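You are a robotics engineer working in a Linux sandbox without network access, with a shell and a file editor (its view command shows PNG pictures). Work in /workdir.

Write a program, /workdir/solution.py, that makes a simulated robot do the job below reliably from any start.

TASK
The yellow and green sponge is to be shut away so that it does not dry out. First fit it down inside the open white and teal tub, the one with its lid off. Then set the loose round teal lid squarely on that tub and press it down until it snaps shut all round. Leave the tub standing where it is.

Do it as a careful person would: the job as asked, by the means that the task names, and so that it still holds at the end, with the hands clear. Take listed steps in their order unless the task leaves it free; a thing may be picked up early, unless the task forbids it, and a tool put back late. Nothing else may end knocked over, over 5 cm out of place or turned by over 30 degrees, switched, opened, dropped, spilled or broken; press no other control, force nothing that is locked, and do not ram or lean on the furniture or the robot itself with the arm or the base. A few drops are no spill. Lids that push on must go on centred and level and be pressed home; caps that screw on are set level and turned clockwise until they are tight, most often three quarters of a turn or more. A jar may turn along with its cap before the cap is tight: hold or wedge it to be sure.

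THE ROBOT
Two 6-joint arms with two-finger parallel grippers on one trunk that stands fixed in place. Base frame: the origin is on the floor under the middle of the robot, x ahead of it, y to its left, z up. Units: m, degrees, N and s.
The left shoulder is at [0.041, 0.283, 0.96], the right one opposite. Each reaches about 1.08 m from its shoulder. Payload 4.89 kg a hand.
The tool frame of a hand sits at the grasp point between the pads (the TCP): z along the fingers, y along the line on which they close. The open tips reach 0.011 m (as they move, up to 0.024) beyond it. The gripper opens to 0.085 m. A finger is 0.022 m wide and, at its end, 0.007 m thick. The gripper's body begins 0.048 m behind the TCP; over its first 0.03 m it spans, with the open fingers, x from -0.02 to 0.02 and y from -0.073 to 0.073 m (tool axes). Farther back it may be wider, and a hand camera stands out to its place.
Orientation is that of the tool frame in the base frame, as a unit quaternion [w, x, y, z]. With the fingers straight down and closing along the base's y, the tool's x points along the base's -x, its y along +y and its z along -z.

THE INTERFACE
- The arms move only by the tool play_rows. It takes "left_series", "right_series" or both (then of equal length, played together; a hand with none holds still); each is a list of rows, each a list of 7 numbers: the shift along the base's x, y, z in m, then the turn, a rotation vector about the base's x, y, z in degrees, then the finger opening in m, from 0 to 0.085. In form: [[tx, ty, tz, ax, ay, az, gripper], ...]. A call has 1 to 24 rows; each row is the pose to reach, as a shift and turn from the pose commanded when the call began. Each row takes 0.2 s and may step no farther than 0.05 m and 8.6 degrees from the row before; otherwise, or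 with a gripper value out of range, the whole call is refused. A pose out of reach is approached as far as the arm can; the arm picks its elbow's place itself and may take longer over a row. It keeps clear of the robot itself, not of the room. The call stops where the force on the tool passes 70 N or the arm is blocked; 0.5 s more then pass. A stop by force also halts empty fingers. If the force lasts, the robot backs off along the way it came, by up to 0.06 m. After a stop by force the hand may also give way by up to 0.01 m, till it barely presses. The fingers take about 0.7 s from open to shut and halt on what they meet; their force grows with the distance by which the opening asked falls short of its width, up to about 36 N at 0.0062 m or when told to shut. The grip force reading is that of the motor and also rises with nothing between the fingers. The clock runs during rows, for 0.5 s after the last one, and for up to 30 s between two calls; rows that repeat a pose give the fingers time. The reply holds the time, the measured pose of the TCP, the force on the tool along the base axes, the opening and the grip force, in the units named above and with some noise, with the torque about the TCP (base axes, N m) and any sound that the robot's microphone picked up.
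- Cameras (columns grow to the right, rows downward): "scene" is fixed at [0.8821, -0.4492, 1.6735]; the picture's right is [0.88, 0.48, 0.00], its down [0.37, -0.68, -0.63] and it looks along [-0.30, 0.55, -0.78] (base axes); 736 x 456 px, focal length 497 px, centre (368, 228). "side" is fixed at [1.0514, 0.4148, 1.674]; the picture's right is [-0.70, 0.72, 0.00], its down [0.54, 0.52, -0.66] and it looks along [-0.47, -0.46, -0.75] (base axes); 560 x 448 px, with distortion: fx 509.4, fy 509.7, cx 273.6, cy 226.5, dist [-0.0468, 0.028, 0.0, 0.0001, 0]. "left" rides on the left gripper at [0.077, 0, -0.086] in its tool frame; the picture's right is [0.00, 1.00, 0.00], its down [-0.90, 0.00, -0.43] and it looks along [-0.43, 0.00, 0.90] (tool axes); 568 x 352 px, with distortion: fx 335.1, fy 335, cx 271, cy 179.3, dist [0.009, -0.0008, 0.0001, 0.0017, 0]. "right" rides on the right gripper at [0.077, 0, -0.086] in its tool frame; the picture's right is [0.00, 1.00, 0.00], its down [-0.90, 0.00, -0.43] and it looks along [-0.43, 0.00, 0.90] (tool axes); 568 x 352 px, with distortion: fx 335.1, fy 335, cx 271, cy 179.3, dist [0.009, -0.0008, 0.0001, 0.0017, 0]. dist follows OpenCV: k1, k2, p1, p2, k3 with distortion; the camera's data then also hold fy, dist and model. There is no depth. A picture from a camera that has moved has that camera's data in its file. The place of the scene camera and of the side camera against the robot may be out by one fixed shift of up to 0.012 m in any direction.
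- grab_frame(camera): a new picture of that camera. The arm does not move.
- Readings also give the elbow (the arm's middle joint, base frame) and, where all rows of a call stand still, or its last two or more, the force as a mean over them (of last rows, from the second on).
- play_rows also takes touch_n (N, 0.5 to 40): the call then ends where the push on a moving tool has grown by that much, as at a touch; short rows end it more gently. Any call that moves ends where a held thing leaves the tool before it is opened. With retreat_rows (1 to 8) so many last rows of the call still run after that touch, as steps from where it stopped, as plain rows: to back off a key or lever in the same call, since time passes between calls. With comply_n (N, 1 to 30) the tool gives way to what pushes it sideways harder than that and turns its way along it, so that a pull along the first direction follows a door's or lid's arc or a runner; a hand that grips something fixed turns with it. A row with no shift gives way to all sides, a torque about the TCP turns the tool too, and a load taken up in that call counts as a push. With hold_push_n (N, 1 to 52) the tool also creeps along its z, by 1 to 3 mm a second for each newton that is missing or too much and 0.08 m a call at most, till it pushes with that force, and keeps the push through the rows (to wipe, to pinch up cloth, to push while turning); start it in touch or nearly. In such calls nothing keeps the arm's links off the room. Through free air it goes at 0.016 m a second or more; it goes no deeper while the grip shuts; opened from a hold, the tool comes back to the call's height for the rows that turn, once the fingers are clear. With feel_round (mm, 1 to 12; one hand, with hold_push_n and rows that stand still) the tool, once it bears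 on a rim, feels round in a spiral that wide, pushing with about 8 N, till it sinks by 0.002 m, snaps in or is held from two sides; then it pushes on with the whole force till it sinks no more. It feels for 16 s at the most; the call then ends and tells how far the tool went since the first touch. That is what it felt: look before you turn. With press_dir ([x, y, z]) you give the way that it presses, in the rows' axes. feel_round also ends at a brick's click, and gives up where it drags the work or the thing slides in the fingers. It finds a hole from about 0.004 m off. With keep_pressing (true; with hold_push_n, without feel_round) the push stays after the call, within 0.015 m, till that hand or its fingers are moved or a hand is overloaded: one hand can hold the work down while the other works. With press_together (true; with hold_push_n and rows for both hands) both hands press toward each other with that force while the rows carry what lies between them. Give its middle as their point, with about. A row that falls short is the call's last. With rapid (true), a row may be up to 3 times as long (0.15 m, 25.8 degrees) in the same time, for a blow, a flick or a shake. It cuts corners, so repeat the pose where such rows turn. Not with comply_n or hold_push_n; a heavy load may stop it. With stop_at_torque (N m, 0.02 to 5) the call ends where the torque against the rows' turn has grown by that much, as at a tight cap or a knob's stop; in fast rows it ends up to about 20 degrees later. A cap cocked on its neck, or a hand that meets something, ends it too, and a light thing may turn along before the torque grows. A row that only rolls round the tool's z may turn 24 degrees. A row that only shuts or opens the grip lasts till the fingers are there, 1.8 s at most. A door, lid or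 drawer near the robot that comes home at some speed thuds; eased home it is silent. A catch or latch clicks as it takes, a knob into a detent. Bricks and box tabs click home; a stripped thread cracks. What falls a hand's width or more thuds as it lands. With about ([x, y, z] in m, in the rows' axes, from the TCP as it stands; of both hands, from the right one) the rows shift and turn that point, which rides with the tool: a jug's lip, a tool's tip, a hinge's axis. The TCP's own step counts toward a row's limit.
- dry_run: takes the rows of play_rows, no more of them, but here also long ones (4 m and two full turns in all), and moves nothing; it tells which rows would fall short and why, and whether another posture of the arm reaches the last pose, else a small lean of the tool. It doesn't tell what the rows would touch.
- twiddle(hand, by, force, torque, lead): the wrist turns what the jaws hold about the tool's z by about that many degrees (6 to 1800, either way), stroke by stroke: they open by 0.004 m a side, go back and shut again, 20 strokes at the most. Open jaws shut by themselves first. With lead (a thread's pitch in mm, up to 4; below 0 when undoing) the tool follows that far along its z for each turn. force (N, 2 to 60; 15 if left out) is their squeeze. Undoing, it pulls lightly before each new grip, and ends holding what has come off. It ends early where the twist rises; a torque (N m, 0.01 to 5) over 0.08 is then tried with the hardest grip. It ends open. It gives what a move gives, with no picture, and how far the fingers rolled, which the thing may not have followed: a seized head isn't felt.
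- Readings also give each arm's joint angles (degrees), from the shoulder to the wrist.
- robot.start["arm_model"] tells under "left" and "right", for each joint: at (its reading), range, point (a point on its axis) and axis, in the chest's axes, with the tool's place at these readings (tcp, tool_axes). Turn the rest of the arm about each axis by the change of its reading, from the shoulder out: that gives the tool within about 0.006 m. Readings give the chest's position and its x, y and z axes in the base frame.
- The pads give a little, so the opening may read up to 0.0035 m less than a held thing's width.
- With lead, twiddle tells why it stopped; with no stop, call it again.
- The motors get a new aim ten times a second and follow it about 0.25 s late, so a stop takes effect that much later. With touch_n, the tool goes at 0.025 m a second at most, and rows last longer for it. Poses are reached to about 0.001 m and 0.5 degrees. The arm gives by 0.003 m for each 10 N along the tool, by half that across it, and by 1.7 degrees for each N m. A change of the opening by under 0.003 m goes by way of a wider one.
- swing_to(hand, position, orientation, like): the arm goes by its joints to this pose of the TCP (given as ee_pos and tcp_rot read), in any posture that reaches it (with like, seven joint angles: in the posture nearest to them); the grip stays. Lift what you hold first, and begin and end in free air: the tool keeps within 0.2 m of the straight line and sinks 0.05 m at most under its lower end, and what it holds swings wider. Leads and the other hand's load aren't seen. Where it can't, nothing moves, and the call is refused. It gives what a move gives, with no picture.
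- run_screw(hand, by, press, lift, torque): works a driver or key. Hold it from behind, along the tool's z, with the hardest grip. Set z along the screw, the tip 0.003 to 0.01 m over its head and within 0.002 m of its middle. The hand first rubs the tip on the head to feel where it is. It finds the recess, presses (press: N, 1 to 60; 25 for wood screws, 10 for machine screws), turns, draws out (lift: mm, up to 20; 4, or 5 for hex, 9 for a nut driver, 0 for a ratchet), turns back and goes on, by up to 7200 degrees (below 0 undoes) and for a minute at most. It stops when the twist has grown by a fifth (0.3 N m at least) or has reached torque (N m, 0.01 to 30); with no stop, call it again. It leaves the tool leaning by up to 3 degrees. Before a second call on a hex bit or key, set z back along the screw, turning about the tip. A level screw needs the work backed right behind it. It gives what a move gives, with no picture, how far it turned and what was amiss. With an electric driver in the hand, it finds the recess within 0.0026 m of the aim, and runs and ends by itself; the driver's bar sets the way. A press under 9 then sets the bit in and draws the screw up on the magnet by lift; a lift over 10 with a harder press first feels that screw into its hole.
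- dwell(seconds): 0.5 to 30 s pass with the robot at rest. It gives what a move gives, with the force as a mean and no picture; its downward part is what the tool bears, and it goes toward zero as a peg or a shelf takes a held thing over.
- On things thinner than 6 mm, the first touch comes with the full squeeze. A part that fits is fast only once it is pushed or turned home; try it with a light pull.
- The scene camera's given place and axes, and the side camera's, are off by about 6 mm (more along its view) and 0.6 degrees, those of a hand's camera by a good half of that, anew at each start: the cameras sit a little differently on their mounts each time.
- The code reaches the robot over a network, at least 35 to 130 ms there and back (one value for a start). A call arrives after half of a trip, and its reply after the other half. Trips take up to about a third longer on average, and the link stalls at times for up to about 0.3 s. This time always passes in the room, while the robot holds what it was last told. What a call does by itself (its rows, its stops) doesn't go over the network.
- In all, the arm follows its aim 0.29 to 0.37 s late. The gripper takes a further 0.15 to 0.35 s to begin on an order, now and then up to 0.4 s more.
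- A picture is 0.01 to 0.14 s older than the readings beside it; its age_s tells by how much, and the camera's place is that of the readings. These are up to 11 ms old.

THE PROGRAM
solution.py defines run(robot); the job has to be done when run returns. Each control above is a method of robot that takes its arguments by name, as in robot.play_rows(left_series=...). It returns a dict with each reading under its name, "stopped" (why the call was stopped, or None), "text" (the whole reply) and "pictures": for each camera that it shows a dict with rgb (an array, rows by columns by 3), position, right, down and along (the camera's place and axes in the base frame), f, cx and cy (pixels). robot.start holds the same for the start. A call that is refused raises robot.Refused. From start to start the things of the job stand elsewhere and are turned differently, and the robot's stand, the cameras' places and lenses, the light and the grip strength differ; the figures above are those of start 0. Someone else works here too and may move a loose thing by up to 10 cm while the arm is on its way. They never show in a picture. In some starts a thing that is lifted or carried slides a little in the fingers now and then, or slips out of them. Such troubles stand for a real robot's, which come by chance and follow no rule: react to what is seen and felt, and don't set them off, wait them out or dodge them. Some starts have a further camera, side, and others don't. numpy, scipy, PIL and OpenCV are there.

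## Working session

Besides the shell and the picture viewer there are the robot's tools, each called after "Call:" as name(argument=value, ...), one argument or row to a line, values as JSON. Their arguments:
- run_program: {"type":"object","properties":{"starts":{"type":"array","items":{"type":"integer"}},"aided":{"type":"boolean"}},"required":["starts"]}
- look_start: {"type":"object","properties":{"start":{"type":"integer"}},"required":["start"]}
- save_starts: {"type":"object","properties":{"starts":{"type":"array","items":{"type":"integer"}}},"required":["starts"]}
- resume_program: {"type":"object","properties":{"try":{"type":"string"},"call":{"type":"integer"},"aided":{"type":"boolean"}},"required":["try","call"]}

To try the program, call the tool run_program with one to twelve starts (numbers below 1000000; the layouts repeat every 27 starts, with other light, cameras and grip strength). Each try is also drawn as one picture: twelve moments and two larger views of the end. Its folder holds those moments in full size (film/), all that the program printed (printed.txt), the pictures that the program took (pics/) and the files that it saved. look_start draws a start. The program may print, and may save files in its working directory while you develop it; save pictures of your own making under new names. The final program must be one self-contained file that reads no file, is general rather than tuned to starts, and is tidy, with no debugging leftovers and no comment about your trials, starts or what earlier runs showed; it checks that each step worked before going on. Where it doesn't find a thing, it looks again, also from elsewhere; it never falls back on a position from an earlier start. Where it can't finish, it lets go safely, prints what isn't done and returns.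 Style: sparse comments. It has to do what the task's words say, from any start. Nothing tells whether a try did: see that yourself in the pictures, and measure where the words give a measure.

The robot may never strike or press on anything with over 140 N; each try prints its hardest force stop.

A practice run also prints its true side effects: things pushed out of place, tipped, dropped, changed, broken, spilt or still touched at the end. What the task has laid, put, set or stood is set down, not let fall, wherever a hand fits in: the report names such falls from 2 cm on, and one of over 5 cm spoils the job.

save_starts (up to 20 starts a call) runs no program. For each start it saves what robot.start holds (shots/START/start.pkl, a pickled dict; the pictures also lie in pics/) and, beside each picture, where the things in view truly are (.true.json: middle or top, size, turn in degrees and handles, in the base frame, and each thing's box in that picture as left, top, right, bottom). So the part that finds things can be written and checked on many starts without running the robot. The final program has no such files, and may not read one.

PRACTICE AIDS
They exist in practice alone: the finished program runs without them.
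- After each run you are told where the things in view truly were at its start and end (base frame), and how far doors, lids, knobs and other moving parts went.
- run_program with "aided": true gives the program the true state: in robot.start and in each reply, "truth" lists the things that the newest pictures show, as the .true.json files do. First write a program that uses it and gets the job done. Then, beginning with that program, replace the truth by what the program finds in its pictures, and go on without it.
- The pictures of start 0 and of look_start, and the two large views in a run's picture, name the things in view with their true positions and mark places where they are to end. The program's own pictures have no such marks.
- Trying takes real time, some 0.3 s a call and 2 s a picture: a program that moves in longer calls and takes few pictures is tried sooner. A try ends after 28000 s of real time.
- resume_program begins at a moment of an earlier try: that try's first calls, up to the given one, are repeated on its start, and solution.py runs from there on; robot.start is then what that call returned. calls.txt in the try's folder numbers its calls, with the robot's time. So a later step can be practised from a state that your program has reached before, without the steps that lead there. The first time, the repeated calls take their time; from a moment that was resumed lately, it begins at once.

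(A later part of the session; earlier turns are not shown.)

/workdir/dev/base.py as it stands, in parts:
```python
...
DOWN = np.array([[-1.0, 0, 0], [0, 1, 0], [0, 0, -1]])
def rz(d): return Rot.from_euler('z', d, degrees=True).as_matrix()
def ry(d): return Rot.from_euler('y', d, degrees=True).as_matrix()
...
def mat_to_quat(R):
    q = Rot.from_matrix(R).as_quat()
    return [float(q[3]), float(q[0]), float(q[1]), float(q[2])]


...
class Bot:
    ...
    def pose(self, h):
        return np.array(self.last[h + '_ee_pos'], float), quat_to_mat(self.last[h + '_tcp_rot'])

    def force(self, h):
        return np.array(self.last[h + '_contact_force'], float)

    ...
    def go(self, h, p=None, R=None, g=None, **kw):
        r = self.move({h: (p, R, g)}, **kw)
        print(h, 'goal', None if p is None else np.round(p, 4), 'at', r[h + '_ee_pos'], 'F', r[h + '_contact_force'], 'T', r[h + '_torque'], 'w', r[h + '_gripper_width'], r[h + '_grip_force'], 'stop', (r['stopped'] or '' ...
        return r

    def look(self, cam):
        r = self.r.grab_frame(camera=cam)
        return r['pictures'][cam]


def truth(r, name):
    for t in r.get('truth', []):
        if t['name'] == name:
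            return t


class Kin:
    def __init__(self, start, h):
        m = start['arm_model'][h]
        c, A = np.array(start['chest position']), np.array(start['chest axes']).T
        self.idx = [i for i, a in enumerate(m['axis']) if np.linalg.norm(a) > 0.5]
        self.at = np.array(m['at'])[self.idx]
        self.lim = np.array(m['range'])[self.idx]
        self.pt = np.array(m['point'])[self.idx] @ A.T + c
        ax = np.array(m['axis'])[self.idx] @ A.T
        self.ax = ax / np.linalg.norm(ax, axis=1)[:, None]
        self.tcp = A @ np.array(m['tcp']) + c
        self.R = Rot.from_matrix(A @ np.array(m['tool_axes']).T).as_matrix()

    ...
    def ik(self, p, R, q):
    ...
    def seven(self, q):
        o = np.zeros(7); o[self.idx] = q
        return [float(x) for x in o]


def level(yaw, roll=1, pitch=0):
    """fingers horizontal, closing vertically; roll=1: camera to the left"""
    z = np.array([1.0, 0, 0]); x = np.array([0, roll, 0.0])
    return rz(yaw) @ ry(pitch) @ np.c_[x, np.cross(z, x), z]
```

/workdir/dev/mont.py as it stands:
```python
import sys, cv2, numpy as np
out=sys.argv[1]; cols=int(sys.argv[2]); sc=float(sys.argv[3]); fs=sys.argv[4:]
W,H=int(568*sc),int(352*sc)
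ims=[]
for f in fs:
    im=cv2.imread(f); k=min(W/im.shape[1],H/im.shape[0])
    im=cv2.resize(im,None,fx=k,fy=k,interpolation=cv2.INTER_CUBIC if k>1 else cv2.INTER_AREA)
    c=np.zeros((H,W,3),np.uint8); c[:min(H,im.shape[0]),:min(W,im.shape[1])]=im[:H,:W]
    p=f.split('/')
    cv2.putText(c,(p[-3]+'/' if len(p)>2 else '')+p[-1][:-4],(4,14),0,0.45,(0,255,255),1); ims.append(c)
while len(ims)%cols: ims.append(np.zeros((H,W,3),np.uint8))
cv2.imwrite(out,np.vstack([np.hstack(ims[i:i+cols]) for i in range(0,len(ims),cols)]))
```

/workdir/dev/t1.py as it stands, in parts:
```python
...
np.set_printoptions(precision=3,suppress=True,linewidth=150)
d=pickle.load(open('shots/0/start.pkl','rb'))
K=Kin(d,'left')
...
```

View /workdir/pics/a.png

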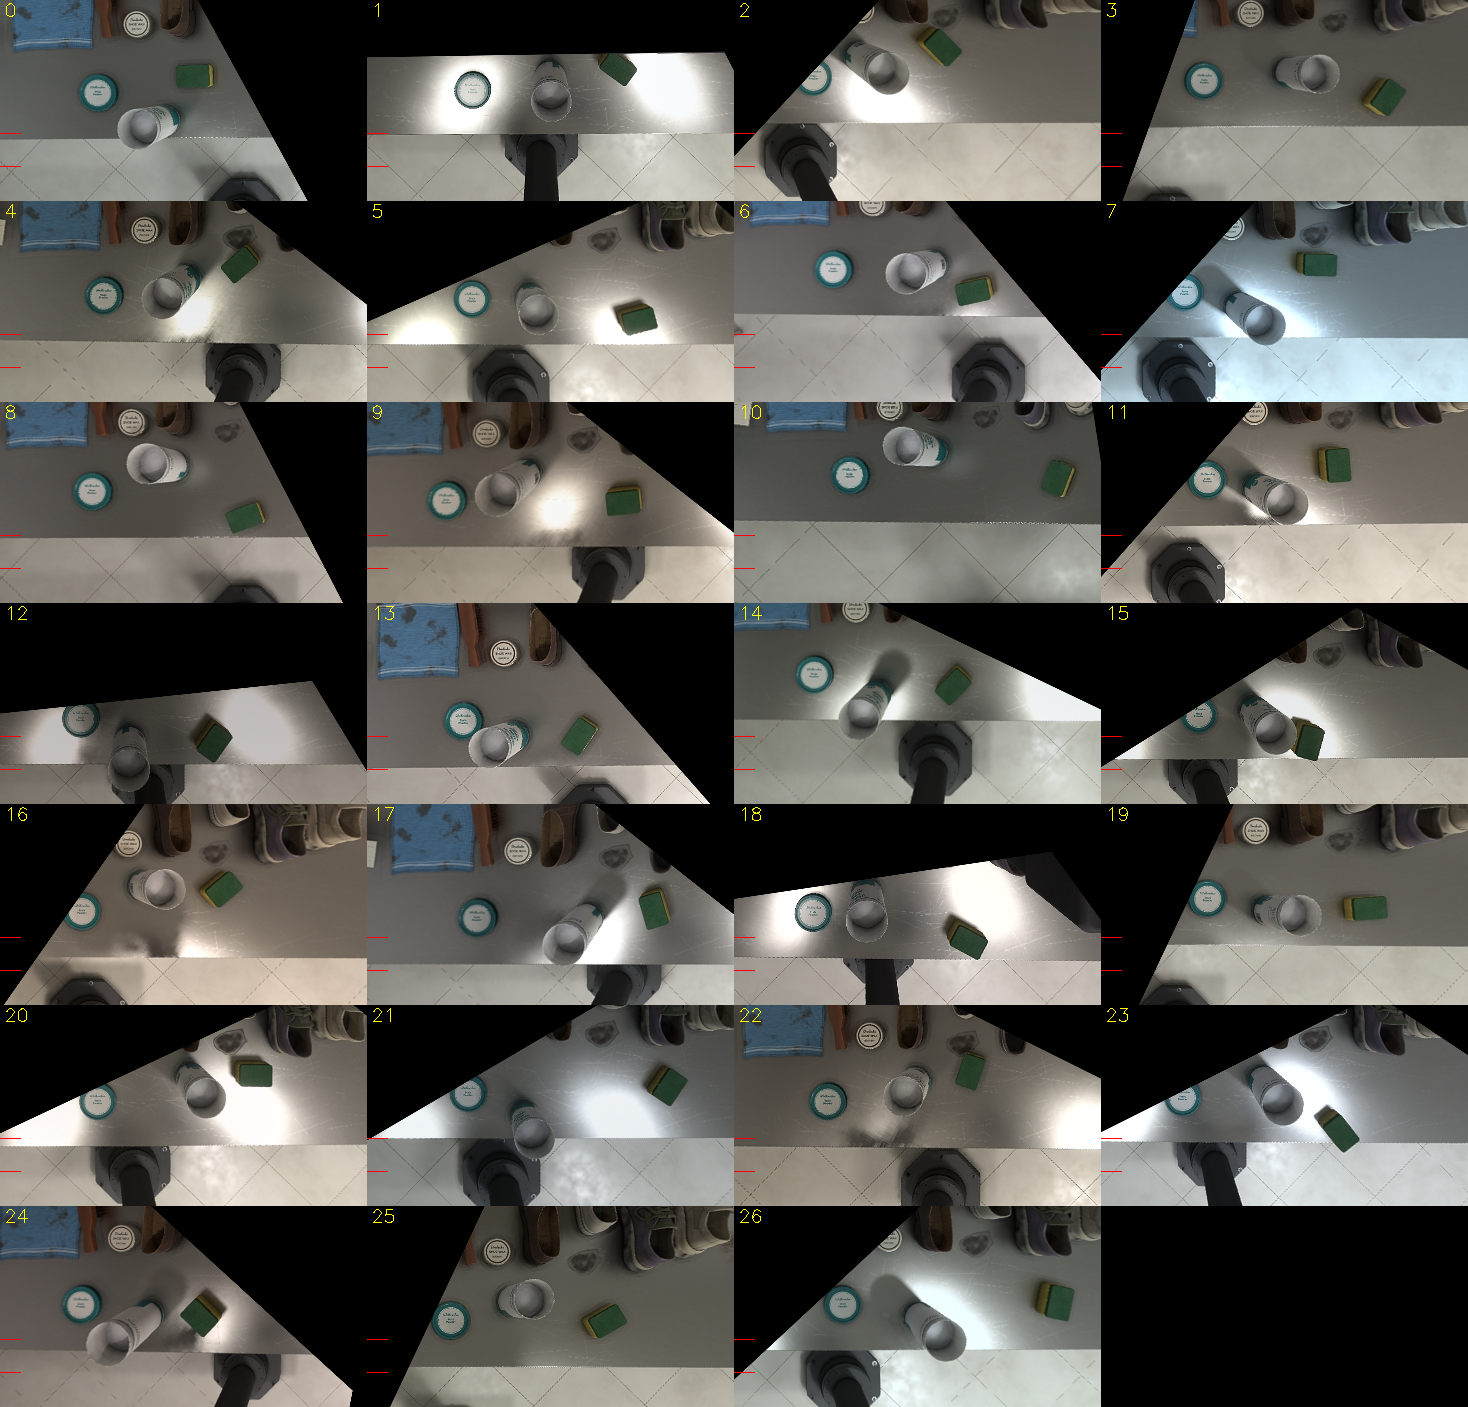

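```bash
cd /workdir; cat > dev/e3.py <<'EOF'

def T(r, n):
    t = truth(r, n)
    if t: print('     ', n, t['centre'], t.get('tilt'), t.get('foot_top_z'), t.get('top_z'), t.get('size'), t.get('corners'))

def run(robot):
    b = Bot(robot)
    K = Kin(robot.start, 'left')
    sp = np.array([0.868, -0.094, 0.858])
    tub = np.array([0.735, 0.004, 0.983])
    lid = np.array([0.819, 0.2, 0.867])
    b.go('left', [0.55, 0.35, 1.2], DOWN)
    R = rz(91) @ DOWN
    b.go('right', sp + [-0.05, 0, 0.2], R)
    b.go('right', sp + [0, 0, 0.1], R)
    b.go('right', sp + [0, 0, 0.026], R)
    b.go('right', None, None, 0.035, hold=3)
    r = b.go('right', sp + [-0.02, 0, 0.18], R)
    r = b.go('right', tub + [0, 0, 0.05], R)
    r = robot.grab_frame(camera='right'); T(r, 'sponge')
    for z in (-0.01, -0.02, -0.025, -0.03, -0.035):
        r = b.go('right', tub + [0, 0, z], R, step=0.008, touch_n=10, hold=2); T(r, 'sponge')
        if r['stopped']: break
    b.go('right', b.pose('right')[0] + [0, 0, 0.004])
    r = b.go('right', None, None, 0.064, hold=3); T(r, 'sponge'); T(r, 'stain powder tub')
    r = b.go('right', tub + [0, 0, 0.05], R, step=0.01)
    r = b.go('right', None, None, 0.0, hold=3); T(r, 'sponge')
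    for z in (0.0, -0.01, -0.015, -0.02, -0.025):
        r = b.go('right', tub + [0, 0, z], R, step=0.008, touch_n=10, hold=2); T(r, 'sponge')
    r = b.go('right', tub + [0, 0, 0.1], R, step=0.02)
    r = robot.grab_frame(camera='right'); T(r, 'sponge')
    b.go('right', [0.55, -0.3, 1.2], DOWN, 0.085)
    b.go('left', lid + [0, 0, 0.15], DOWN, 0.04)
    r = robot.grab_frame(camera='left'); T(r, 'lid')
    b.go('left', [0.65, 0.3, 0.93], DOWN)
    b.go('left', [0.65, 0.3, 0.868], DOWN)
    r = b.go('left', [0.70, 0.3, 0.868], DOWN, step=0.004, touch_n=3)
    edge = r['left_ee_pos'][0] + 0.011
    print('edge', edge)
    b.go('left', [0.65, 0.3, 0.93], DOWN)
    b.go('left', lid + [0.0, 0, 0.06], DOWN)
    b.go('left', lid + [0.0, 0, 0.03], DOWN)
    r = b.go('left', lid + [0.0, 0, 0.0], DOWN, step=0.002, touch_n=3)
    p = b.pose('left')[0]
    r = b.go('left', [edge + 0.02, 0.25, p[2]], DOWN, step=0.01, hold_push_n=5); T(r, 'lid')
    b.go('left', b.pose('left')[0] + [0, 0, 0.1], DOWN)
    r = robot.grab_frame(camera='left'); T(r, 'lid')
    c = np.array(truth(r, 'lid')['centre'])
    b.go('left', [0.55, 0.3, 1.1], DOWN)
    R = level(0, 1)
    p = np.array([0.52, 0.3, 1.08])
    q = K.ik(p, R, [10, 10, 120, 40, -90, 90])
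    b.last = robot.swing_to(hand='left', position=list(p), orientation=mat_to_quat(R), like=K.seven(q))
    print(b.last['text'])
    b.go('left', c + [-0.12, 0, 0.0], R, 0.035)
    b.look('left')
    r = b.go('left', c + [-0.056 - 0.022 + 0.016, 0, 0.0], R, step=0.01); T(r, 'lid')
    b.look('left')
    r = b.go('left', None, None, 0.0, hold=4); T(r, 'lid')
    b.look('left')
    r = b.go('left', b.pose('left')[0] + [0, 0, 0.04], R, step=0.01); T(r, 'lid')
    r = b.go('left', b.pose('left')[0] + [0, 0, 0.11], R, step=0.02); T(r, 'lid')
    b.look('left'); b.look('side')
EOF
cat dev/base.py dev/e3.py > solution.py
```

```text
(no output)
```

Call:
run_program(
  starts=[0],
  aided=true,
)

```text
start 0: the program ran to its end; ended at 82 s after 48 calls; force stops 0; side effects: none; picture: runs/005_start0/film.png
truly, at the start (base frame, m): sponge middle [0.868, -0.094, 0.874]; stain powder tub middle [0.735, 0.004, 0.921], turned 56.0 degrees
truly, at the end (base frame, m): sponge middle [0.732, 0.002, 0.911]; stain powder tub middle [0.735, 0.004, 0.921], turned 56.0 degrees; lid middle [0.74, 0.23, 0.863], turned -89.0 degrees; brown wax tin's lid middle [1.02, 0.07, 0.878], turned -90.0 degrees; brown wax tin middle [1.02, 0.07, 0.869], turned -90.0 degrees; blue cloth middle [1.072, 0.338, 0.859], its own corners [[0.943, 0.457, 0.86], [0.951, 0.218, 0.859], [1.192, 0.224, 0.859], [1.185, 0.463, 0.859]], 100% lying open
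truly, parts that move: top drawer slides from 0 (shut) to 440 (open) mm: 0 at the start, 0 to 0 on the way, 0 at the end; second drawer slides from 0 (shut) to 440 (open) mm: 0 at the start, 0 to 0 on the way, 0 at the end; right cupboard door turns from 0 (shut) to 95 (open) degrees: 0 at the start, 0 to 0 on the way, 0 at the end
l [0.7001 0.25   0.8899] at [0.7005, 0.2498, 0.8898] F [2.3, -1.3, 4.3] T [0.01, -0.07, -0.02] w 0.0405 0.9 stop  J [3.2, 29.6, 0.0, 90.7, 120.5, 89.9, 3.1] []
      lid [0.74, 0.23, 0.863] 0 [0.858, 0.868] None [0.112, 0.112, 0.01] None
left goal [0.7005 0.2498 0.9898] at [0.7019, 0.2496, 0.9896] F [0.1, 0.4, -0.6] T [-0.02, -0.01, 0.0] w 0.0401 0.1 stop  J [3.4, 24.5, 0.0, 82.6, 107.0, 90.3, 3.3] []
      lid [0.74, 0.23, 0.863] 0 [0.858, 0.867] None [0.112, 0.112, 0.01] None
left goal [0.55 0.3  1.1 ] at [0.5487, 0.2999, 1.0996] F [0.5, 0.4, 0.7] T [-0.03, 0.03, 0.01] w 0.0401 0.2 stop  J [-1.7, -0.7, 0.0, 97.0, 96.4, 89.9, -1.7] []
time_s: 67.9
left_ee_pos: [0.5201, 0.2997, 1.0803]
left_tcp_rot: [0.5, 0.501, 0.5, 0.499]
left_contact_force: [0.2, -0.3, 0.1]
left_torque: [-0.01, 0.03, -0.01]
left_gripper_width: 0.0401
left_grip_force: 0.0
left_joint angles: [-3.8, -18.9, 0.0, 136.4, 27.3, -86.0, 90.0]
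left_elbow: [-0.0759, 0.4062, 1.361]
right_ee_pos: [0.5517, -0.3006, 1.1998]
right_tcp_rot: [-0.002, 0.0, 1.0, -0.003]
right_contact_force: [-0.1, -0.1, 1.0]
right_torque: [0.01, 0.0, -0.01]
right_gripper_width: 0.0852
right_grip_force: 0.0
right_joint angles: [-1.6, 0.2, 0.0, 81.5, 81.5, 90.3, -1.5]
right_elbow: [0.0604, -0.4128, 1.3835]
chest position: [-0.0001, 0.0, 0.9601]
chest axes: [[1.0, 0.0, 0.0], [0.0, 1.0, 0.0], [0.0, 0.0, 1.0]]
left goal [0.62  0.23  0.863] at [0.6192, 0.2293, 0.8613] F [0.6, -0.8, -0.5] T [0.01, -0.01, -0.01] w 0.0351 0.1 stop  J [9.8, 29.7, 0.0, 130.2, 70.0, -99.9, 90.0] []
left goal [0.678 0.23  0.863] at [0.6646, 0.2311, 0.8541] F [-29.6, -0.5, -16.4] T [0.01, 0.74, 0.01] w 0.0406 13.4 stop  J [8.4, 32.1, 0.0, 123.0, 62.7, -98.3, 90.3] []
      lid [0.74, 0.23, 0.863] 0 [0.858, 0.867] None [0.112, 0.112, 0.01] None
left goal None at [0.6781, 0.2313, 0.865] F [-0.1, 0.6, 0.4] T [-0.02, 0.0, 0.01] w 0.0295 22.0 stop  J [8.3, 32.6, 0.0, 121.5, 64.0, -98.8, 89.9] []
      lid [0.74, 0.23, 0.863] 0 [0.858, 0.867] None [0.112, 0.112, 0.01] None
left goal [0.6781 0.2313 0.905 ] at [0.6786, 0.2304, 0.9042] F [0.6, 0.0, 0.6] T [0.01, 0.02, -0.01] w 0.0295 21.2 stop  J [8.2, 27.1, 0.0, 121.2, 58.2, -98.1, 89.9] []
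      lid [0.74, 0.23, 0.863] 0 [0.858, 0.867] None [0.112, 0.112, 0.01] None
left goal [0.6786 0.2304 1.0142] at [0.6778, 0.2299, 1.0151] F [-1.2, 0.2, 0.3] T [-0.01, -0.02, 0.0] w 0.0295 21.3 stop  J [8.2, 14.1, 0.0, 117.0, 41.2, -98.1, 90.3] []
      lid [0.74, 0.23, 0.863] 0 [0.858, 0.867] None [0.112, 0.112, 0.01] None
```

```bash
cd /workdir; R=runs/005_start0; sed -e "s/J \[.*//" $R/printed.txt | cut -c1-200 | head -62 | grep -v '^left_\|^right_'; P=$R/pics; python3 dev/mont.py pics/a.png 3 1.0 $(ls $P/*.png | grep -v /000_); cat $R/calls.txt | tr '\n' ';'
```

```text
left goal [0.55 0.35 1.2 ] at [0.551, 0.3492, 1.1993] F [0.9, -0.2, 0.2] T [0.01, 0.03, -0.01] w 0.0851 0.1 stop  
right goal [ 0.818 -0.094  1.058] at [0.8179, -0.0927, 1.0572] F [-0.8, 0.8, -0.4] T [-0.02, -0.02, -0.01] w 0.0851 0.1 stop  
right goal [ 0.868 -0.094  0.958] at [0.8663, -0.0926, 0.9596] F [-0.6, -0.3, 0.2] T [0.02, 0.0, -0.01] w 0.0851 0.0 stop  
right goal [ 0.868 -0.094  0.884] at [0.8688, -0.0946, 0.8832] F [0.1, 1.0, -0.7] T [-0.01, -0.03, -0.03] w 0.0851 0.0 stop  
right goal None at [0.8691, -0.0948, 0.8862] F [0.5, 0.1, 4.9] T [0.0, 0.01, -0.02] w 0.0371 10.3 stop  
right goal [ 0.848 -0.094  1.038] at [0.8481, -0.0959, 1.0351] F [-0.1, -0.2, -0.3] T [0.02, 0.02, 0.01] w 0.0365 8.9 stop  
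right goal [0.735 0.004 1.033] at [0.7378, 0.0023, 1.0336] F [0.6, 0.2, 0.1] T [0.05, 0.02, -0.03] w 0.0365 9.4 stop  
      sponge [0.737, 0.004, 1.017] None None 1.036 None [[0.77, -0.037, 1.005], [0.768, 0.046, 1.005], [0.705, 0.045, 1.005], [0.707, -0.039, 1.004]]
right goal [0.735 0.004 0.973] at [0.733, 0.0053, 0.9742] F [1.9, -0.7, 3.0] T [0.05, 0.05, -0.05] w 0.0368 9.9 stop  
      sponge [0.734, 0.004, 0.967] None None 0.998 None [[0.765, -0.033, 0.974], [0.761, 0.044, 0.975], [0.706, 0.042, 0.977], [0.706, -0.034, 0.978]]
right goal [0.735 0.004 0.963] at [0.7346, 0.004, 0.9637] F [-0.4, 0.0, 4.1] T [0.08, -0.01, -0.01] w 0.0368 9.7 stop  
      sponge [0.735, 0.004, 0.958] None None 0.987 None [[0.765, -0.032, 0.969], [0.761, 0.044, 0.965], [0.703, 0.039, 0.97], [0.705, -0.032, 0.97]]
right goal [0.735 0.004 0.958] at [0.7346, 0.0043, 0.9606] F [-1.5, 0.0, 10.4] T [0.01, 0.13, -0.01] w 0.0368 10.5 stop  
      sponge [0.735, 0.004, 0.955] None None 0.985 None [[0.766, -0.031, 0.966], [0.761, 0.044, 0.962], [0.703, 0.038, 0.968], [0.705, -0.032, 0.967]]
right goal [0.735 0.004 0.953] at [0.7351, 0.0047, 0.9618] F [0.7, -0.1, 2.7] T [0.03, 0.02, 0.02] w 0.0368 10.1 stop stopped in row 2 (right hand): the force on the tool changed by as muc 
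      sponge [0.735, 0.004, 0.956] None None 0.985 None [[0.766, -0.031, 0.966], [0.765, 0.04, 0.969], [0.703, 0.039, 0.968], [0.705, -0.032, 0.967]]
right goal [0.7351 0.0047 0.9658] at [0.7351, 0.0051, 0.965] F [-0.9, -0.6, 2.9] T [0.04, 0.02, -0.01] w 0.0362 9.6 stop  
right goal None at [0.7343, 0.0045, 0.9643] F [-0.1, -0.1, 0.3] T [0.02, -0.03, -0.01] w 0.065 0.0 stop  
      sponge [0.735, 0.005, 0.965] None None 0.991 None [[0.765, -0.032, 0.966], [0.764, 0.042, 0.986], [0.704, 0.041, 0.986], [0.705, -0.033, 0.968]]
      stain powder tub [0.735, 0.004, 0.921] 0 [0.858, 0.983] None [0.104, 0.104, 0.125] None
right goal [0.735 0.004 1.033] at [0.7352, 0.0036, 1.0333] F [-0.7, 0.0, -0.1] T [-0.01, 0.03, 0.03] w 0.0642 0.0 stop  
right goal None at [0.7351, 0.0038, 1.0333] F [-0.2, 0.3, 1.0] T [0.04, -0.05, 0.02] w 0.0 25.0 stop  
      sponge [0.733, 0.006, 0.911] None None 0.96 None [[0.768, 0.024, 0.873], [0.71, 0.039, 0.873], [0.696, -0.011, 0.939], [0.758, -0.026, 0.938]]
right goal [0.735 0.004 0.983] at [0.7363, 0.0043, 0.9818] F [0.6, 0.6, -0.5] T [0.0, 0.02, 0.02] w 0.0 26.0 stop  
      sponge [0.733, 0.006, 0.91] None None 0.959 None [[0.768, 0.025, 0.872], [0.71, 0.039, 0.872], [0.696, -0.011, 0.938], [0.758, -0.026, 0.937]]
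right goal [0.735 0.004 0.973] at [0.7339, 0.0045, 0.9743] F [1.0, -0.8, 1.2] T [-0.01, 0.03, 0.03] w 0.0 26.0 stop  
      sponge [0.732, 0.006, 0.907] None None 0.954 None [[0.768, 0.025, 0.87], [0.711, 0.039, 0.87], [0.694, -0.012, 0.933], [0.756, -0.027, 0.933]]
right goal [0.735 0.004 0.968] at [0.7347, 0.0036, 0.9684] F [0.4, -0.7, 2.2] T [-0.05, -0.02, 0.01] w 0.0 25.9 stop  
      sponge [0.732, 0.005, 0.905] None None 0.951 None [[0.768, 0.026, 0.868], [0.711, 0.039, 0.869], [0.695, -0.014, 0.93], [0.757, -0.028, 0.929]]
right goal [0.735 0.004 0.963] at [0.735, 0.0038, 0.9629] F [-0.1, -0.5, 2.8] T [-0.01, 0.0, -0.01] w 0.0 26.2 stop  
      sponge [0.732, 0.004, 0.903] None None 0.948 None [[0.768, 0.026, 0.868], [0.709, 0.038, 0.879], [0.695, -0.016, 0.928], [0.757, -0.03, 0.927]]
right goal [0.735 0.004 0.958] at [0.7359, 0.0034, 0.9583] F [0.1, -1.6, 3.6] T [-0.07, 0.01, 0.02] w 0.0 25.6 stop  
      sponge [0.732, 0.003, 0.901] None None 0.946 None [[0.768, 0.026, 0.868], [0.709, 0.038, 0.879], [0.696, -0.018, 0.927], [0.756, -0.032, 0.924]]
right goal [0.735 0.004 1.083] at [0.734, 0.0042, 1.0815] F [-0.1, -0.6, 0.0] T [-0.02, 0.0, 0.02] w 0.0 25.4 stop  
      sponge [0.732, 0.002, 0.911] None None 0.96 None [[0.768, 0.023, 0.875], [0.71, 0.038, 0.875], [0.696, -0.019, 0.947], [0.754, -0.034, 0.947]]
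right goal [ 0.55 -0.3   1.2 ] at [0.5516, -0.3013, 1.1996] F [-0.6, 0.1, 0.4] T [-0.01, -0.01, -0.02] w 0.0852 0.0 stop  
left goal [0.819 0.2   1.017] at [0.8167, 0.2004, 1.0174] F [0.1, 0.1, 1.6] T [0.03, -0.01, 0.01] w 0.0402 0.0 stop  
      lid [0.82, 0.2, 0.863] 0 [0.858, 0.867] None [0.112, 0.112, 0.01] None
left goal [0.65 0.3  0.93] at [0.6515, 0.3012, 0.9309] F [0.0, 0.5, 0.6] T [-0.04, 0.01, 0.0] w 0.0402 0.1 stop  
left goal [0.65  0.3   0.868] at [0.6508, 0.2996, 0.8669] F [1.0, 0.3, 0.3] T [0.04, -0.02, 0.01] w 0.0402 0.1 stop  
left goal [0.7   0.3   0.868] at [0.6691, 0.299, 0.8679] F [-0.2, 0.2, 0.1] T [0.03, 0.02, 0.04] w 0.0402 0.0 stop stopped in row 7 (left hand): the force on the tool changed by as much 
edge 0.6801
left goal [0.65 0.3  0.93] at [0.6491, 0.3011, 0.9298] F [-0.2, 1.0, 0.1] T [0.0, 0.04, 0.02] w 0.0402 0.1 stop  
left goal [0.819 0.2   0.927] at [0.8199, 0.2007, 0.9254] F [0.1, 0.0, -0.5] T [0.0, -0.02, -0.05] w 0.0402 0.2 stop  
left goal [0.819 0.2   0.897] at [0.8188, 0.1998, 0.897] F [-0.3, 0.5, -0.6] T [-0.01, 0.01, -0.01] w 0.0402 0.2 stop  
left goal [0.819 0.2   0.867] at [0.8195, 0.1989, 0.8899] F [-0.7, -0.5, 0.6] T [0.02, 0.0, 0.0] w 0.0402 0.1 stop stopped in row 7 (left hand): the force on the tool changed by as much 
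left goal [0.7001 0.25   0.8899] at [0.7005, 0.2498, 0.8898] F [2.3, -1.3, 4.3] T [0.01, -0.07, -0.02] w 0.0405 0.9 stop  
      lid [0.74, 0.23, 0.863] 0 [0.858, 0.868] None [0.112, 0.112, 0.01] None
left goal [0.7005 0.2498 0.9898] at [0.7019, 0.2496, 0.9896] F [0.1, 0.4, -0.6] T [-0.02, -0.01, 0.0] w 0.0401 0.1 stop  
      lid [0.74, 0.23, 0.863] 0 [0.858, 0.867] None [0.112, 0.112, 0.01] None
left goal [0.55 0.3  1.1 ] at [0.5487, 0.2999, 1.0996] F [0.5, 0.4, 0.7] T [-0.03, 0.03, 0.01] w 0.0401 0.2 stop  
time_s: 67.9
1 1.5 s play_rows;2 4.6 s play_rows;3 6.1 s play_rows;4 7.2 s play_rows;5 10.1 s play_rows;6 12.1 s play_rows;7 13.6 s play_rows;8 13.7 s grab_frame;9 17.2 s play_rows;10 18.8 s play_rows;11 20.1 s play_rows;12 21.3 s play_rows;13 22.2 s play_rows;14 24.1 s play_rows;15 26.1 s play_rows;16 28.4 s play_rows;17 31.6 s play_rows;18 33.0 s play_rows;19 34.4 s play_rows;20 35.7 s play_rows;21 37.0 s play_rows;22 39.1 s play_rows;23 39.2 s grab_frame;24 42.3 s play_rows;25 44.8 s play_rows;26 44.9 s grab_frame;27 46.8 s play_rows;28 47.9 s play_rows;29 49.9 s play_rows;30 51.0 s play_rows;31 53.5 s play_rows;32 55.2 s play_rows;33 57.1 s play_rows;34 60.4 s play_rows;35 61.7 s play_rows;36 61.8 s grab_frame;37 63.5 s play_rows;38 67.9 s swing_to;39 70.0 s play_rows;40 70.0 s grab_frame;41 71.9 s play_rows;42 72.0 s grab_frame;43 78.5 s play_rows;44 78.7 s grab_frame;45 80.3 s play_rows;46 82.2 s play_rows;47 82.3 s grab_frame;48 82.4 s grab_frame;
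```

View /workdir/pics/a.png

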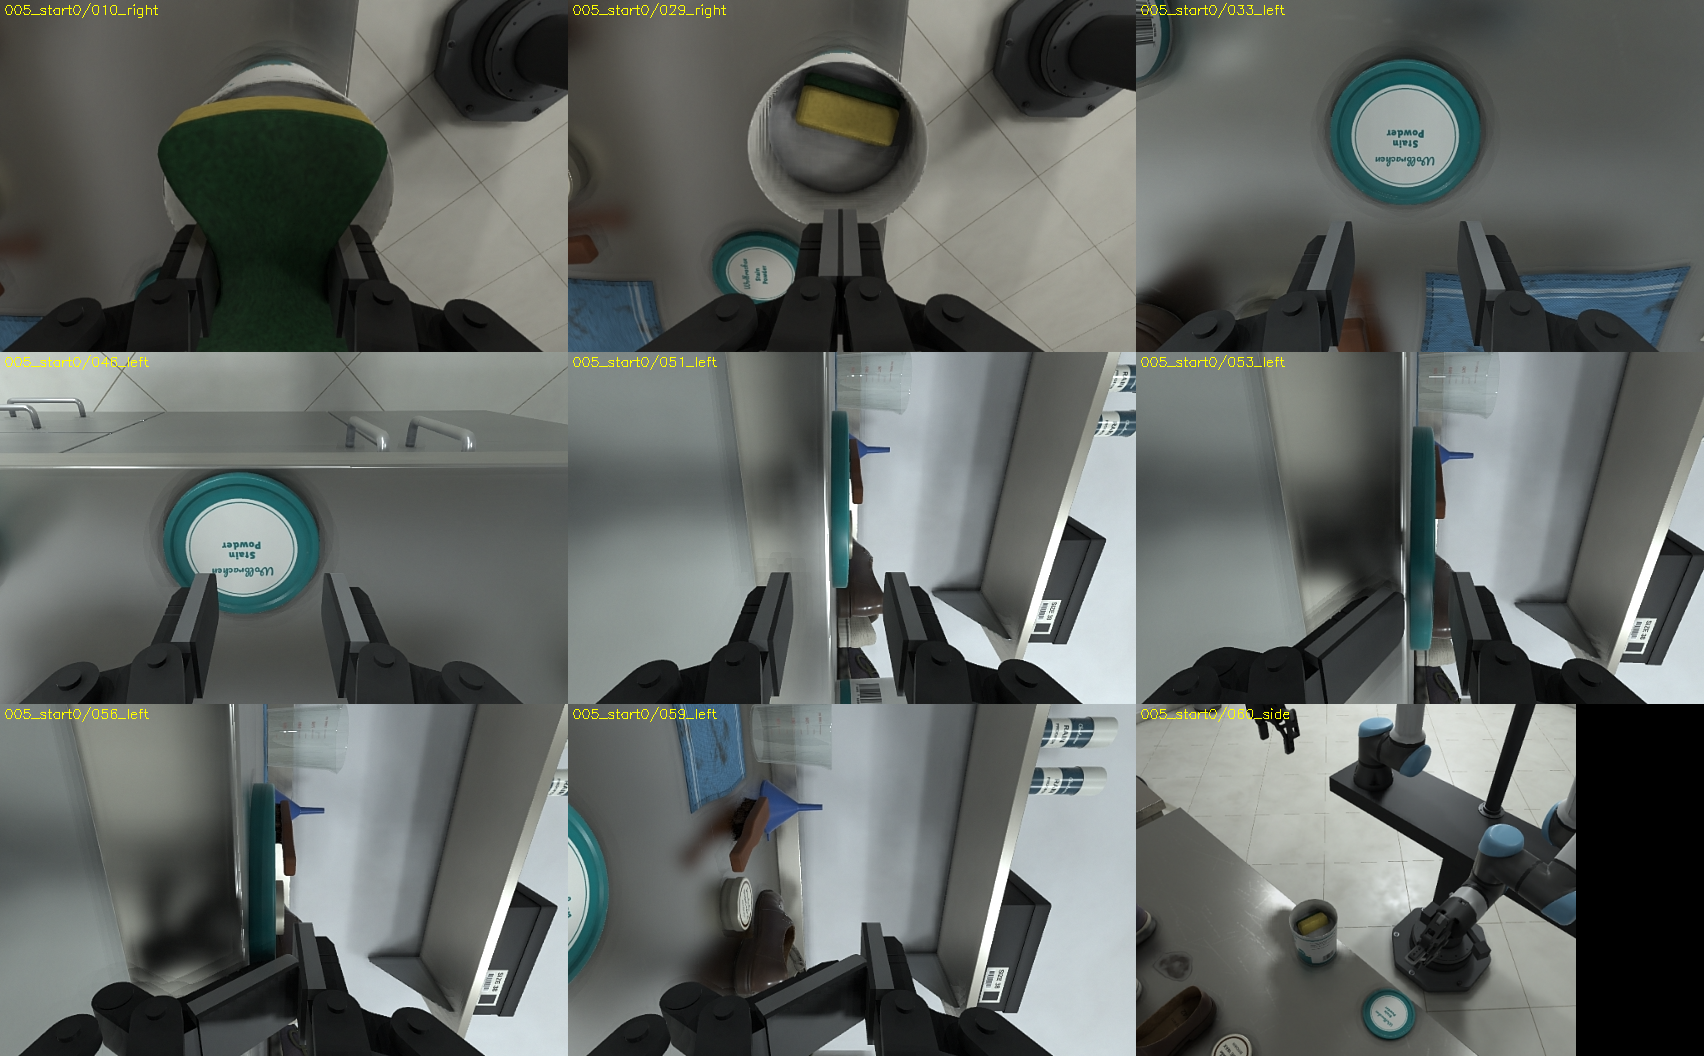

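```bash
cd /workdir; python3 - <<'EOF'
import pickle
d=pickle.load(open('shots/0/start.pkl','rb'))
open('dev/s0.py','w').write('S0 = '+repr({k:d[k] for k in ('arm_model','chest position','chest axes')})+'''

def T(r, n):
    t = truth(r, n)
    if t: print('     ', n, t['centre'], t.get('tilt'), t.get('foot_top_z'), t.get('top_z'), t.get('corners'))
''')
EOF
cat > dev/e4.py <<'EOF'

def run(robot):
    b = Bot(robot)
    print(list(robot.start))
    K = Kin(S0, 'left')
    tub = np.array([0.735, 0.004, 0.983])
    lid = np.array([0.819, 0.2, 0.858])
    edge = 0.6801
    b.go('left', lid + [0.075, 0, 0.07], DOWN, 0.05)
    b.go('left', lid + [0.075, 0, 0.025], DOWN, 0.05, step=0.01)
    r = b.go('left', [edge + 0.02 + 0.061, 0.25, 0.858 + 0.025], DOWN, step=0.01); T(r, 'lid')
    b.go('left', b.pose('left')[0] + [0.005, 0, 0.0], DOWN)
    b.go('left', b.pose('left')[0] + [0, 0, 0.05], DOWN)
    b.go('left', b.pose('left')[0] + [-0.06, 0, 0.05], DOWN)
    r = robot.grab_frame(camera='left'); T(r, 'lid')
    c = np.array(truth(r, 'lid')['centre'])
    b.go('left', [0.55, 0.3, 1.1], DOWN)
    R = level(0, 1)
    p = np.array([0.52, 0.3, 1.08])
    q = K.ik(p, R, [10, 10, 120, 40, -90, 90])
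    b.last = robot.swing_to(hand='left', position=list(p), orientation=mat_to_quat(R), like=K.seven(q))
    b.go('left', c + [-0.12, 0, 0.0], R, 0.035)
    b.look('left')
    r = b.go('left', c + [-0.056 - 0.0235 + 0.016, 0, 0.0], R, step=0.01, touch_n=4); T(r, 'lid')
    b.look('left')
    r = b.go('left', None, None, 0.0, hold=4); T(r, 'lid')
    b.look('left')
    r = b.go('left', b.pose('left')[0] + [0, 0, 0.04], R, step=0.01); T(r, 'lid')
    r = b.go('left', b.pose('left')[0] + [0, 0, 0.11], R, step=0.02); T(r, 'lid')
    b.look('left'); b.look('side')
    r = b.go('left', None, level(0, 1, -30) @ rz(-50), step=0.02); T(r, 'lid')
    b.look('left'); b.look('side'); b.look('scene')
EOF
cat dev/base.py dev/s0.py dev/e4.py > solution.py
```

```text
(no output)
```

Call:
resume_program(
  try="005_start0",
  call=26,
  aided=true,
)

```text
start 0: the program ran to its end; ended at 75 s after 23 calls; force stops 0; side effects: powder tub1/cap is still touched; picture: runs/006_start0/film.png
truly, at the start (base frame, m): sponge middle [0.868, -0.094, 0.874]; stain powder tub middle [0.735, 0.004, 0.921], turned 56.0 degrees
truly, at the end (base frame, m): sponge middle [0.732, 0.002, 0.911]; stain powder tub middle [0.735, 0.004, 0.921], turned 56.0 degrees; lid middle [0.69, 0.242, 1.046], turned -125.0 degrees; brown wax tin's lid middle [1.02, 0.07, 0.878], turned -90.0 degrees; brown wax tin middle [1.02, 0.07, 0.869], turned -90.0 degrees
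truly, parts that move: top drawer slides from 0 (shut) to 440 (open) mm: 0 at the start, 0 to 0 on the way, 0 at the end; second drawer slides from 0 (shut) to 440 (open) mm: 0 at the start, 0 to 0 on the way, 0 at the end; right cupboard door turns from 0 (shut) to 95 (open) degrees: 0 at the start, 0 to 0 on the way, 0 at the end
at [0.8944, 0.2002, 0.9292] F [-0.7, 0.2, -0.7] T [-0.03, 0.02, -0.02] w 0.05 0.0 stop  J [5.8, 58.1, 0.0, 33.8, 91.9, 90.0, 5.9] []
left goal [0.894 0.2   0.883] at [0.8944, 0.2, 0.8828] F [0.7, 1.1, -0.2] T [0.02, 0.03, -0.03] w 0.05 0.0 stop  J [5.9, 59.0, 0.0, 38.9, 97.9, 90.0, 5.9] []
left goal [0.7611 0.25   0.883 ] at [0.7611, 0.2501, 0.8822] F [0.2, -0.3, 0.6] T [0.0, 0.0, 0.01] w 0.05 0.0 stop  J [2.9, 37.3, 0.0, 79.1, 116.4, 90.0, 2.9] []
      lid [0.698, 0.243, 0.863] 0 [0.858, 0.867] None None
left goal [0.7661 0.2501 0.8822] at [0.7664, 0.2501, 0.8819] F [-0.3, -0.8, -1.0] T [-0.02, -0.03, -0.03] w 0.05 0.1 stop  J [2.9, 38.0, 0.0, 77.9, 115.8, 90.0, 2.9] []
left goal [0.7664 0.2501 0.9319] at [0.7668, 0.2496, 0.9332] F [0.3, 0.0, -0.6] T [-0.03, 0.02, 0.05] w 0.05 0.0 stop  J [2.9, 35.2, 0.0, 74.4, 109.6, 90.0, 3.0] []
left goal [0.7068 0.2496 0.9832] at [0.7054, 0.2504, 0.9821] F [-0.1, 0.5, 0.2] T [0.0, 0.02, -0.01] w 0.05 0.1 stop  J [3.0, 24.9, 0.0, 83.2, 108.4, 89.6, 3.1] []
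      lid [0.698, 0.243, 0.863] 0 [0.858, 0.867] None None
left goal [0.55 0.3  1.1 ] at [0.5512, 0.2999, 1.1] F [0.2, -0.7, 0.5] T [-0.01, 0.01, 0.02] w 0.05 0.1 stop  J [-1.6, -0.2, 0.0, 96.5, 96.2, 90.0, -1.6] []
left goal [0.578 0.243 0.863] at [0.5781, 0.2406, 0.8634] F [-0.2, -0.6, -0.3] T [0.0, -0.04, 0.02] w 0.035 0.0 stop  J [9.0, 26.8, 0.0, 137.0, 73.9, -99.1, 90.0] []
left goal [0.6345 0.243  0.863 ] at [0.6339, 0.2445, 0.8634] F [-0.1, 0.1, 0.4] T [-0.01, -0.02, 0.01] w 0.035 0.0 stop  J [7.0, 29.6, 0.0, 129.3, 68.9, -97.0, 90.0] []
      lid [0.698, 0.243, 0.863] 0 [0.858, 0.867] None None
left goal None at [0.634, 0.2445, 0.8637] F [-0.3, -0.3, 1.9] T [-0.02, -0.15, 0.01] w 0.0092 35.8 stop  J [7.0, 29.7, 0.0, 129.4, 69.3, -97.1, 90.0] []
      lid [0.698, 0.243, 0.863] 1 [0.858, 0.869] None None
left goal [0.634  0.2445 0.9037] at [0.6343, 0.2449, 0.9031] F [-0.2, -0.5, 0.0] T [-0.01, 0.01, 0.0] w 0.0092 35.6 stop  J [6.9, 23.3, 0.0, 128.9, 62.2, -96.9, 90.0] []
      lid [0.698, 0.243, 0.902] 1 [0.896, 0.908] None None
left goal [0.6343 0.2449 1.0131] at [0.6348, 0.2459, 1.0127] F [1.0, -0.7, 0.3] T [-0.02, 0.0, 0.03] w 0.0092 35.7 stop  J [6.8, 8.7, 0.0, 124.3, 42.9, -96.8, 90.0] []
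      lid [0.699, 0.244, 1.011] 2 [1.005, 1.018] None None
left goal None at [0.6348, 0.2451, 1.0137] F [-0.7, 0.1, 0.0] T [0.01, 0.05, -0.03] w 0.0092 35.6 stop  J [6.1, 26.0, 0.0, 132.2, 98.6, -95.0, 136.9] []
      lid [0.69, 0.243, 1.046] 55 [0.979, 1.114] None None
```

```bash
cd /workdir; R=runs/006_start0; head -2 $R/printed.txt | cut -c1-700; P=$R/pics; python3 dev/mont.py pics/a.png 3 1.0 $(ls $P/*.png | grep -v /000_); cat $R/calls.txt | tail -24| tr '\n' ';'
```

```text
['stopped', 'text', 'time_s', 'left_ee_pos', 'left_tcp_rot', 'left_contact_force', 'left_torque', 'left_gripper_width', 'left_grip_force', 'left_joint angles', 'left_elbow', 'right_ee_pos', 'right_tcp_rot', 'right_contact_force', 'right_torque', 'right_gripper_width', 'right_grip_force', 'right_joint angles', 'right_elbow', 'chest position', 'chest axes', 'taken', 'truth', 'pictures', 'arm_model']
left goal [0.894 0.2   0.928] at [0.8944, 0.2002, 0.9292] F [-0.7, 0.2, -0.7] T [-0.03, 0.02, -0.02] w 0.05 0.0 stop  J [5.8, 58.1, 0.0, 33.8, 91.9, 90.0, 5.9] []
26 44.9 s grab_frame;27 46.4 s play_rows;28 48.1 s play_rows;29 51.8 s play_rows;30 52.7 s play_rows;31 53.8 s play_rows;32 54.8 s play_rows;33 54.9 s grab_frame;34 56.8 s play_rows;35 61.2 s swing_to;36 63.0 s play_rows;37 63.1 s grab_frame;38 66.1 s play_rows;39 66.2 s grab_frame;40 68.5 s play_rows;41 68.6 s grab_frame;42 70.3 s play_rows;43 72.2 s play_rows;44 72.3 s grab_frame;45 72.4 s grab_frame;46 74.7 s play_rows;47 74.8 s grab_frame;48 74.9 s grab_frame;49 75.1 s grab_frame;
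```

View /workdir/pics/a.png

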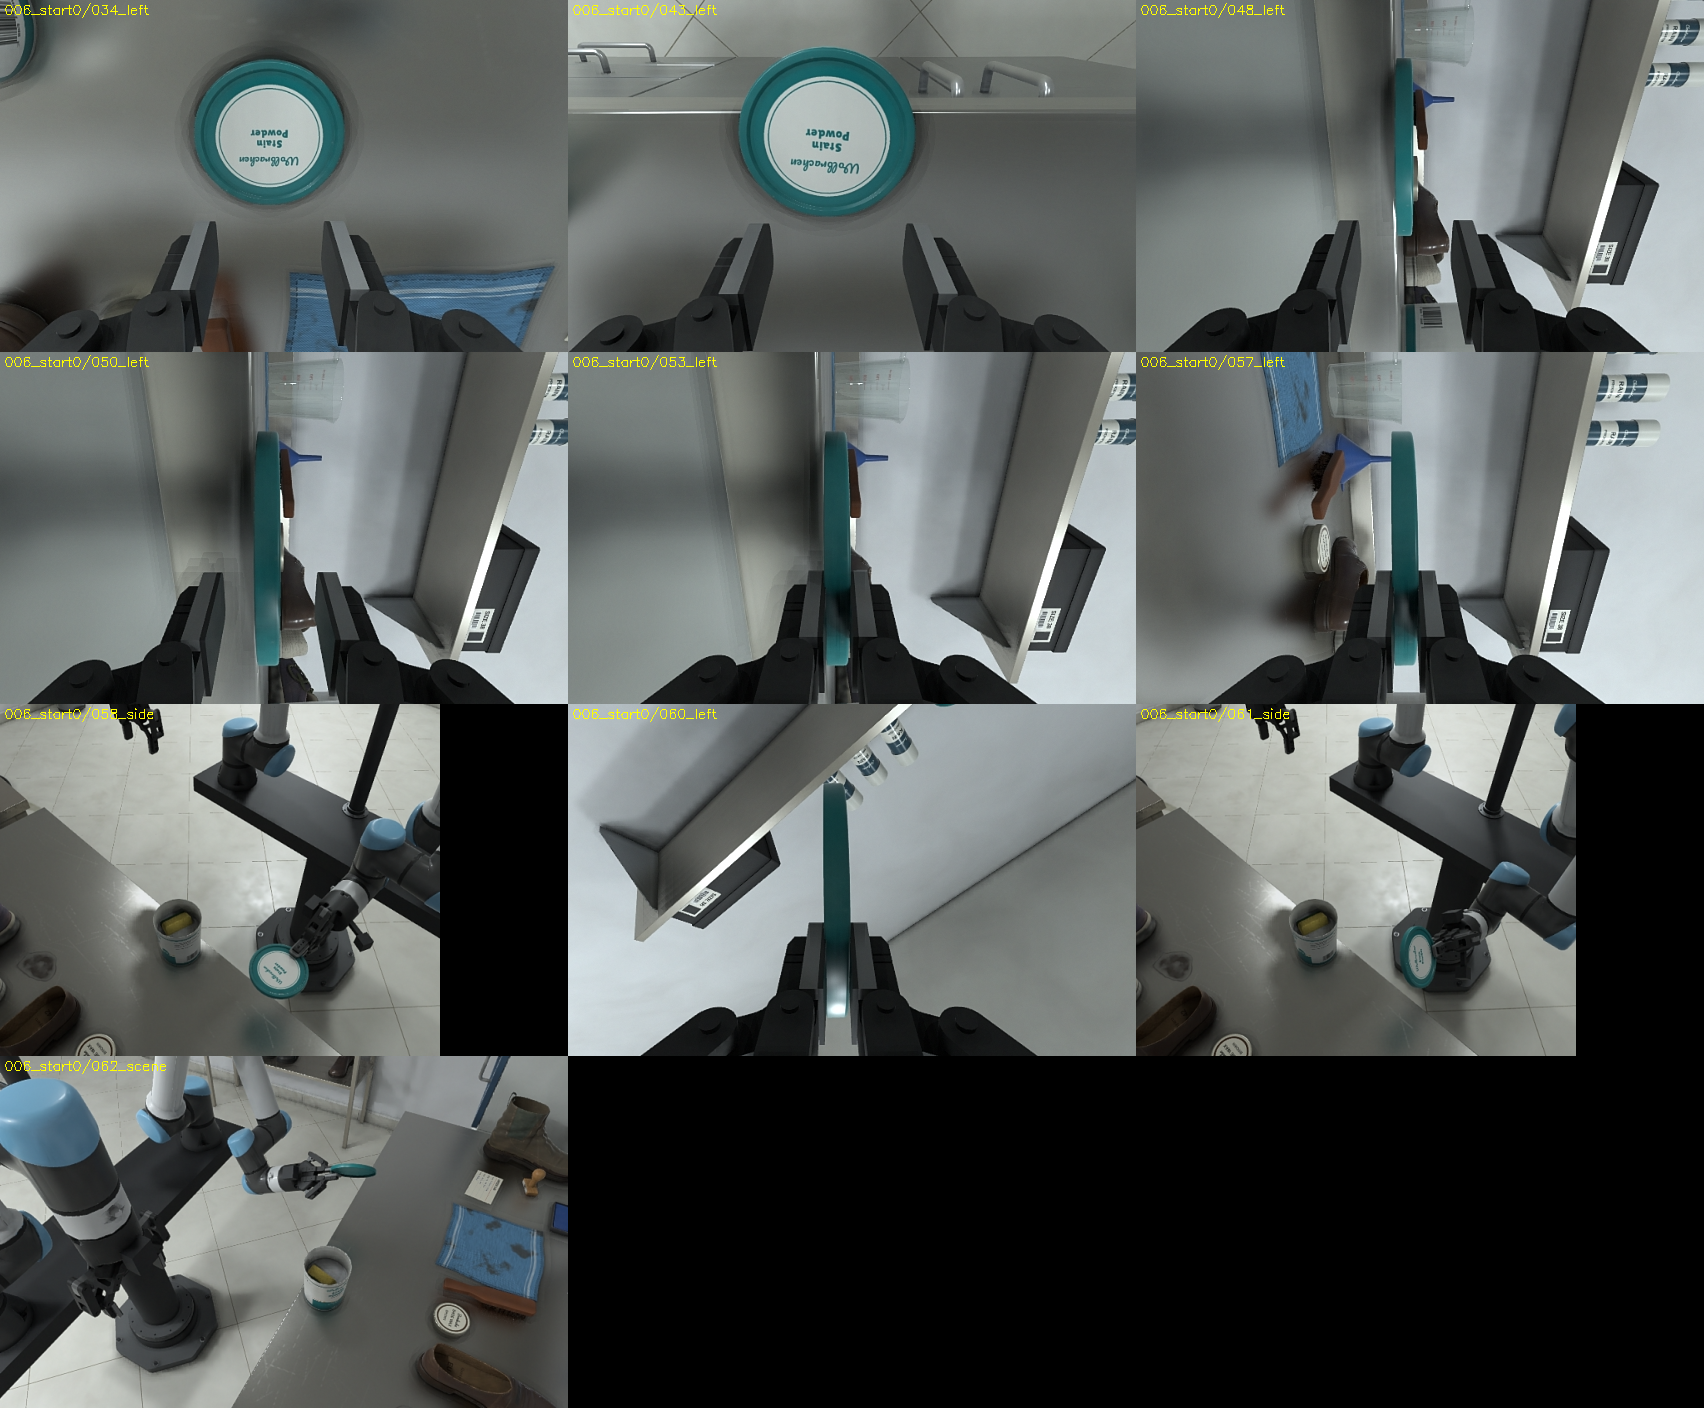

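```bash
cd /workdir; cat > dev/e5.py <<'EOF'

def TT(r):
    T(r, 'lid'); T(r, 'stain powder tub')

def run(robot):
    b = Bot(robot)
    tub = np.array([0.735, 0.004, 0.983])
    R = level(-20, 1)
    f = R[:, 2]; s = rz(90) @ f
    b.go('right', [0.66, -0.15, 1.15], rz(50) @ ry(-15) @ DOWN, 0.085)
    r = b.go('left', tub - f * 0.0777 + s * 0.002 + [0, 0, 0.03], R, 0.0, step=0.02)
    r = robot.grab_frame(camera='right'); TT(r)
    r = b.go('left', tub - f * 0.0777 + s * 0.002 + [0, 0, -0.005], R, step=0.0015, touch_n=2); TT(r)
    b.look('left')
    r = b.go('left', None, None, 0.016, hold=3); TT(r)
    r = b.go('left', None, None, 0.03, hold=3); TT(r)
    b.look('left'); b.look('right')
    p = b.pose('left')[0]
    r = b.go('left', p - f * 0.025, step=0.005); TT(r)
    b.look('left')
    r = b.go('left', None, None, 0.0, hold=3); TT(r)
    for d in (0.072, 0.068, 0.064, 0.062, 0.06, 0.058, 0.056, 0.054):
        r = b.go('left', tub - f * (d + 0.0237) + [0, 0, 0.001], R, step=0.002, hold=1); TT(r)
        if d in (0.064, 0.058, 0.054): b.look('left')
    b.look('right')
    r = b.go('left', tub - f * 0.16, R, step=0.01); TT(r)
    b.go('right', tub + [0, 0, 0.07], DOWN, 0.0)
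    r = robot.grab_frame(camera='right'); TT(r)
    r = b.go('right', tub + [0, 0, 0.02], DOWN, step=0.003, touch_n=3); TT(r)
    for i in range(10):
        r = b.go('right', b.pose('right')[0] + [0, 0, -0.002-0.0003*max(0,b.force('right')[2])], DOWN, step=0.001, hold=2); TT(r)
        print([l for l in r['text'].split('\n') if not l.startswith(('left', 'right', 'chest', 'time'))])
        if b.force('right')[2] > 50: break
    b.go('right', tub + [0, 0, 0.1], DOWN, 0.0)
    r = robot.grab_frame(camera='left'); TT(r)
    b.look('right')
EOF
cat dev/base.py dev/s0.py dev/e5.py > solution.py
```

```text
(no output)
```

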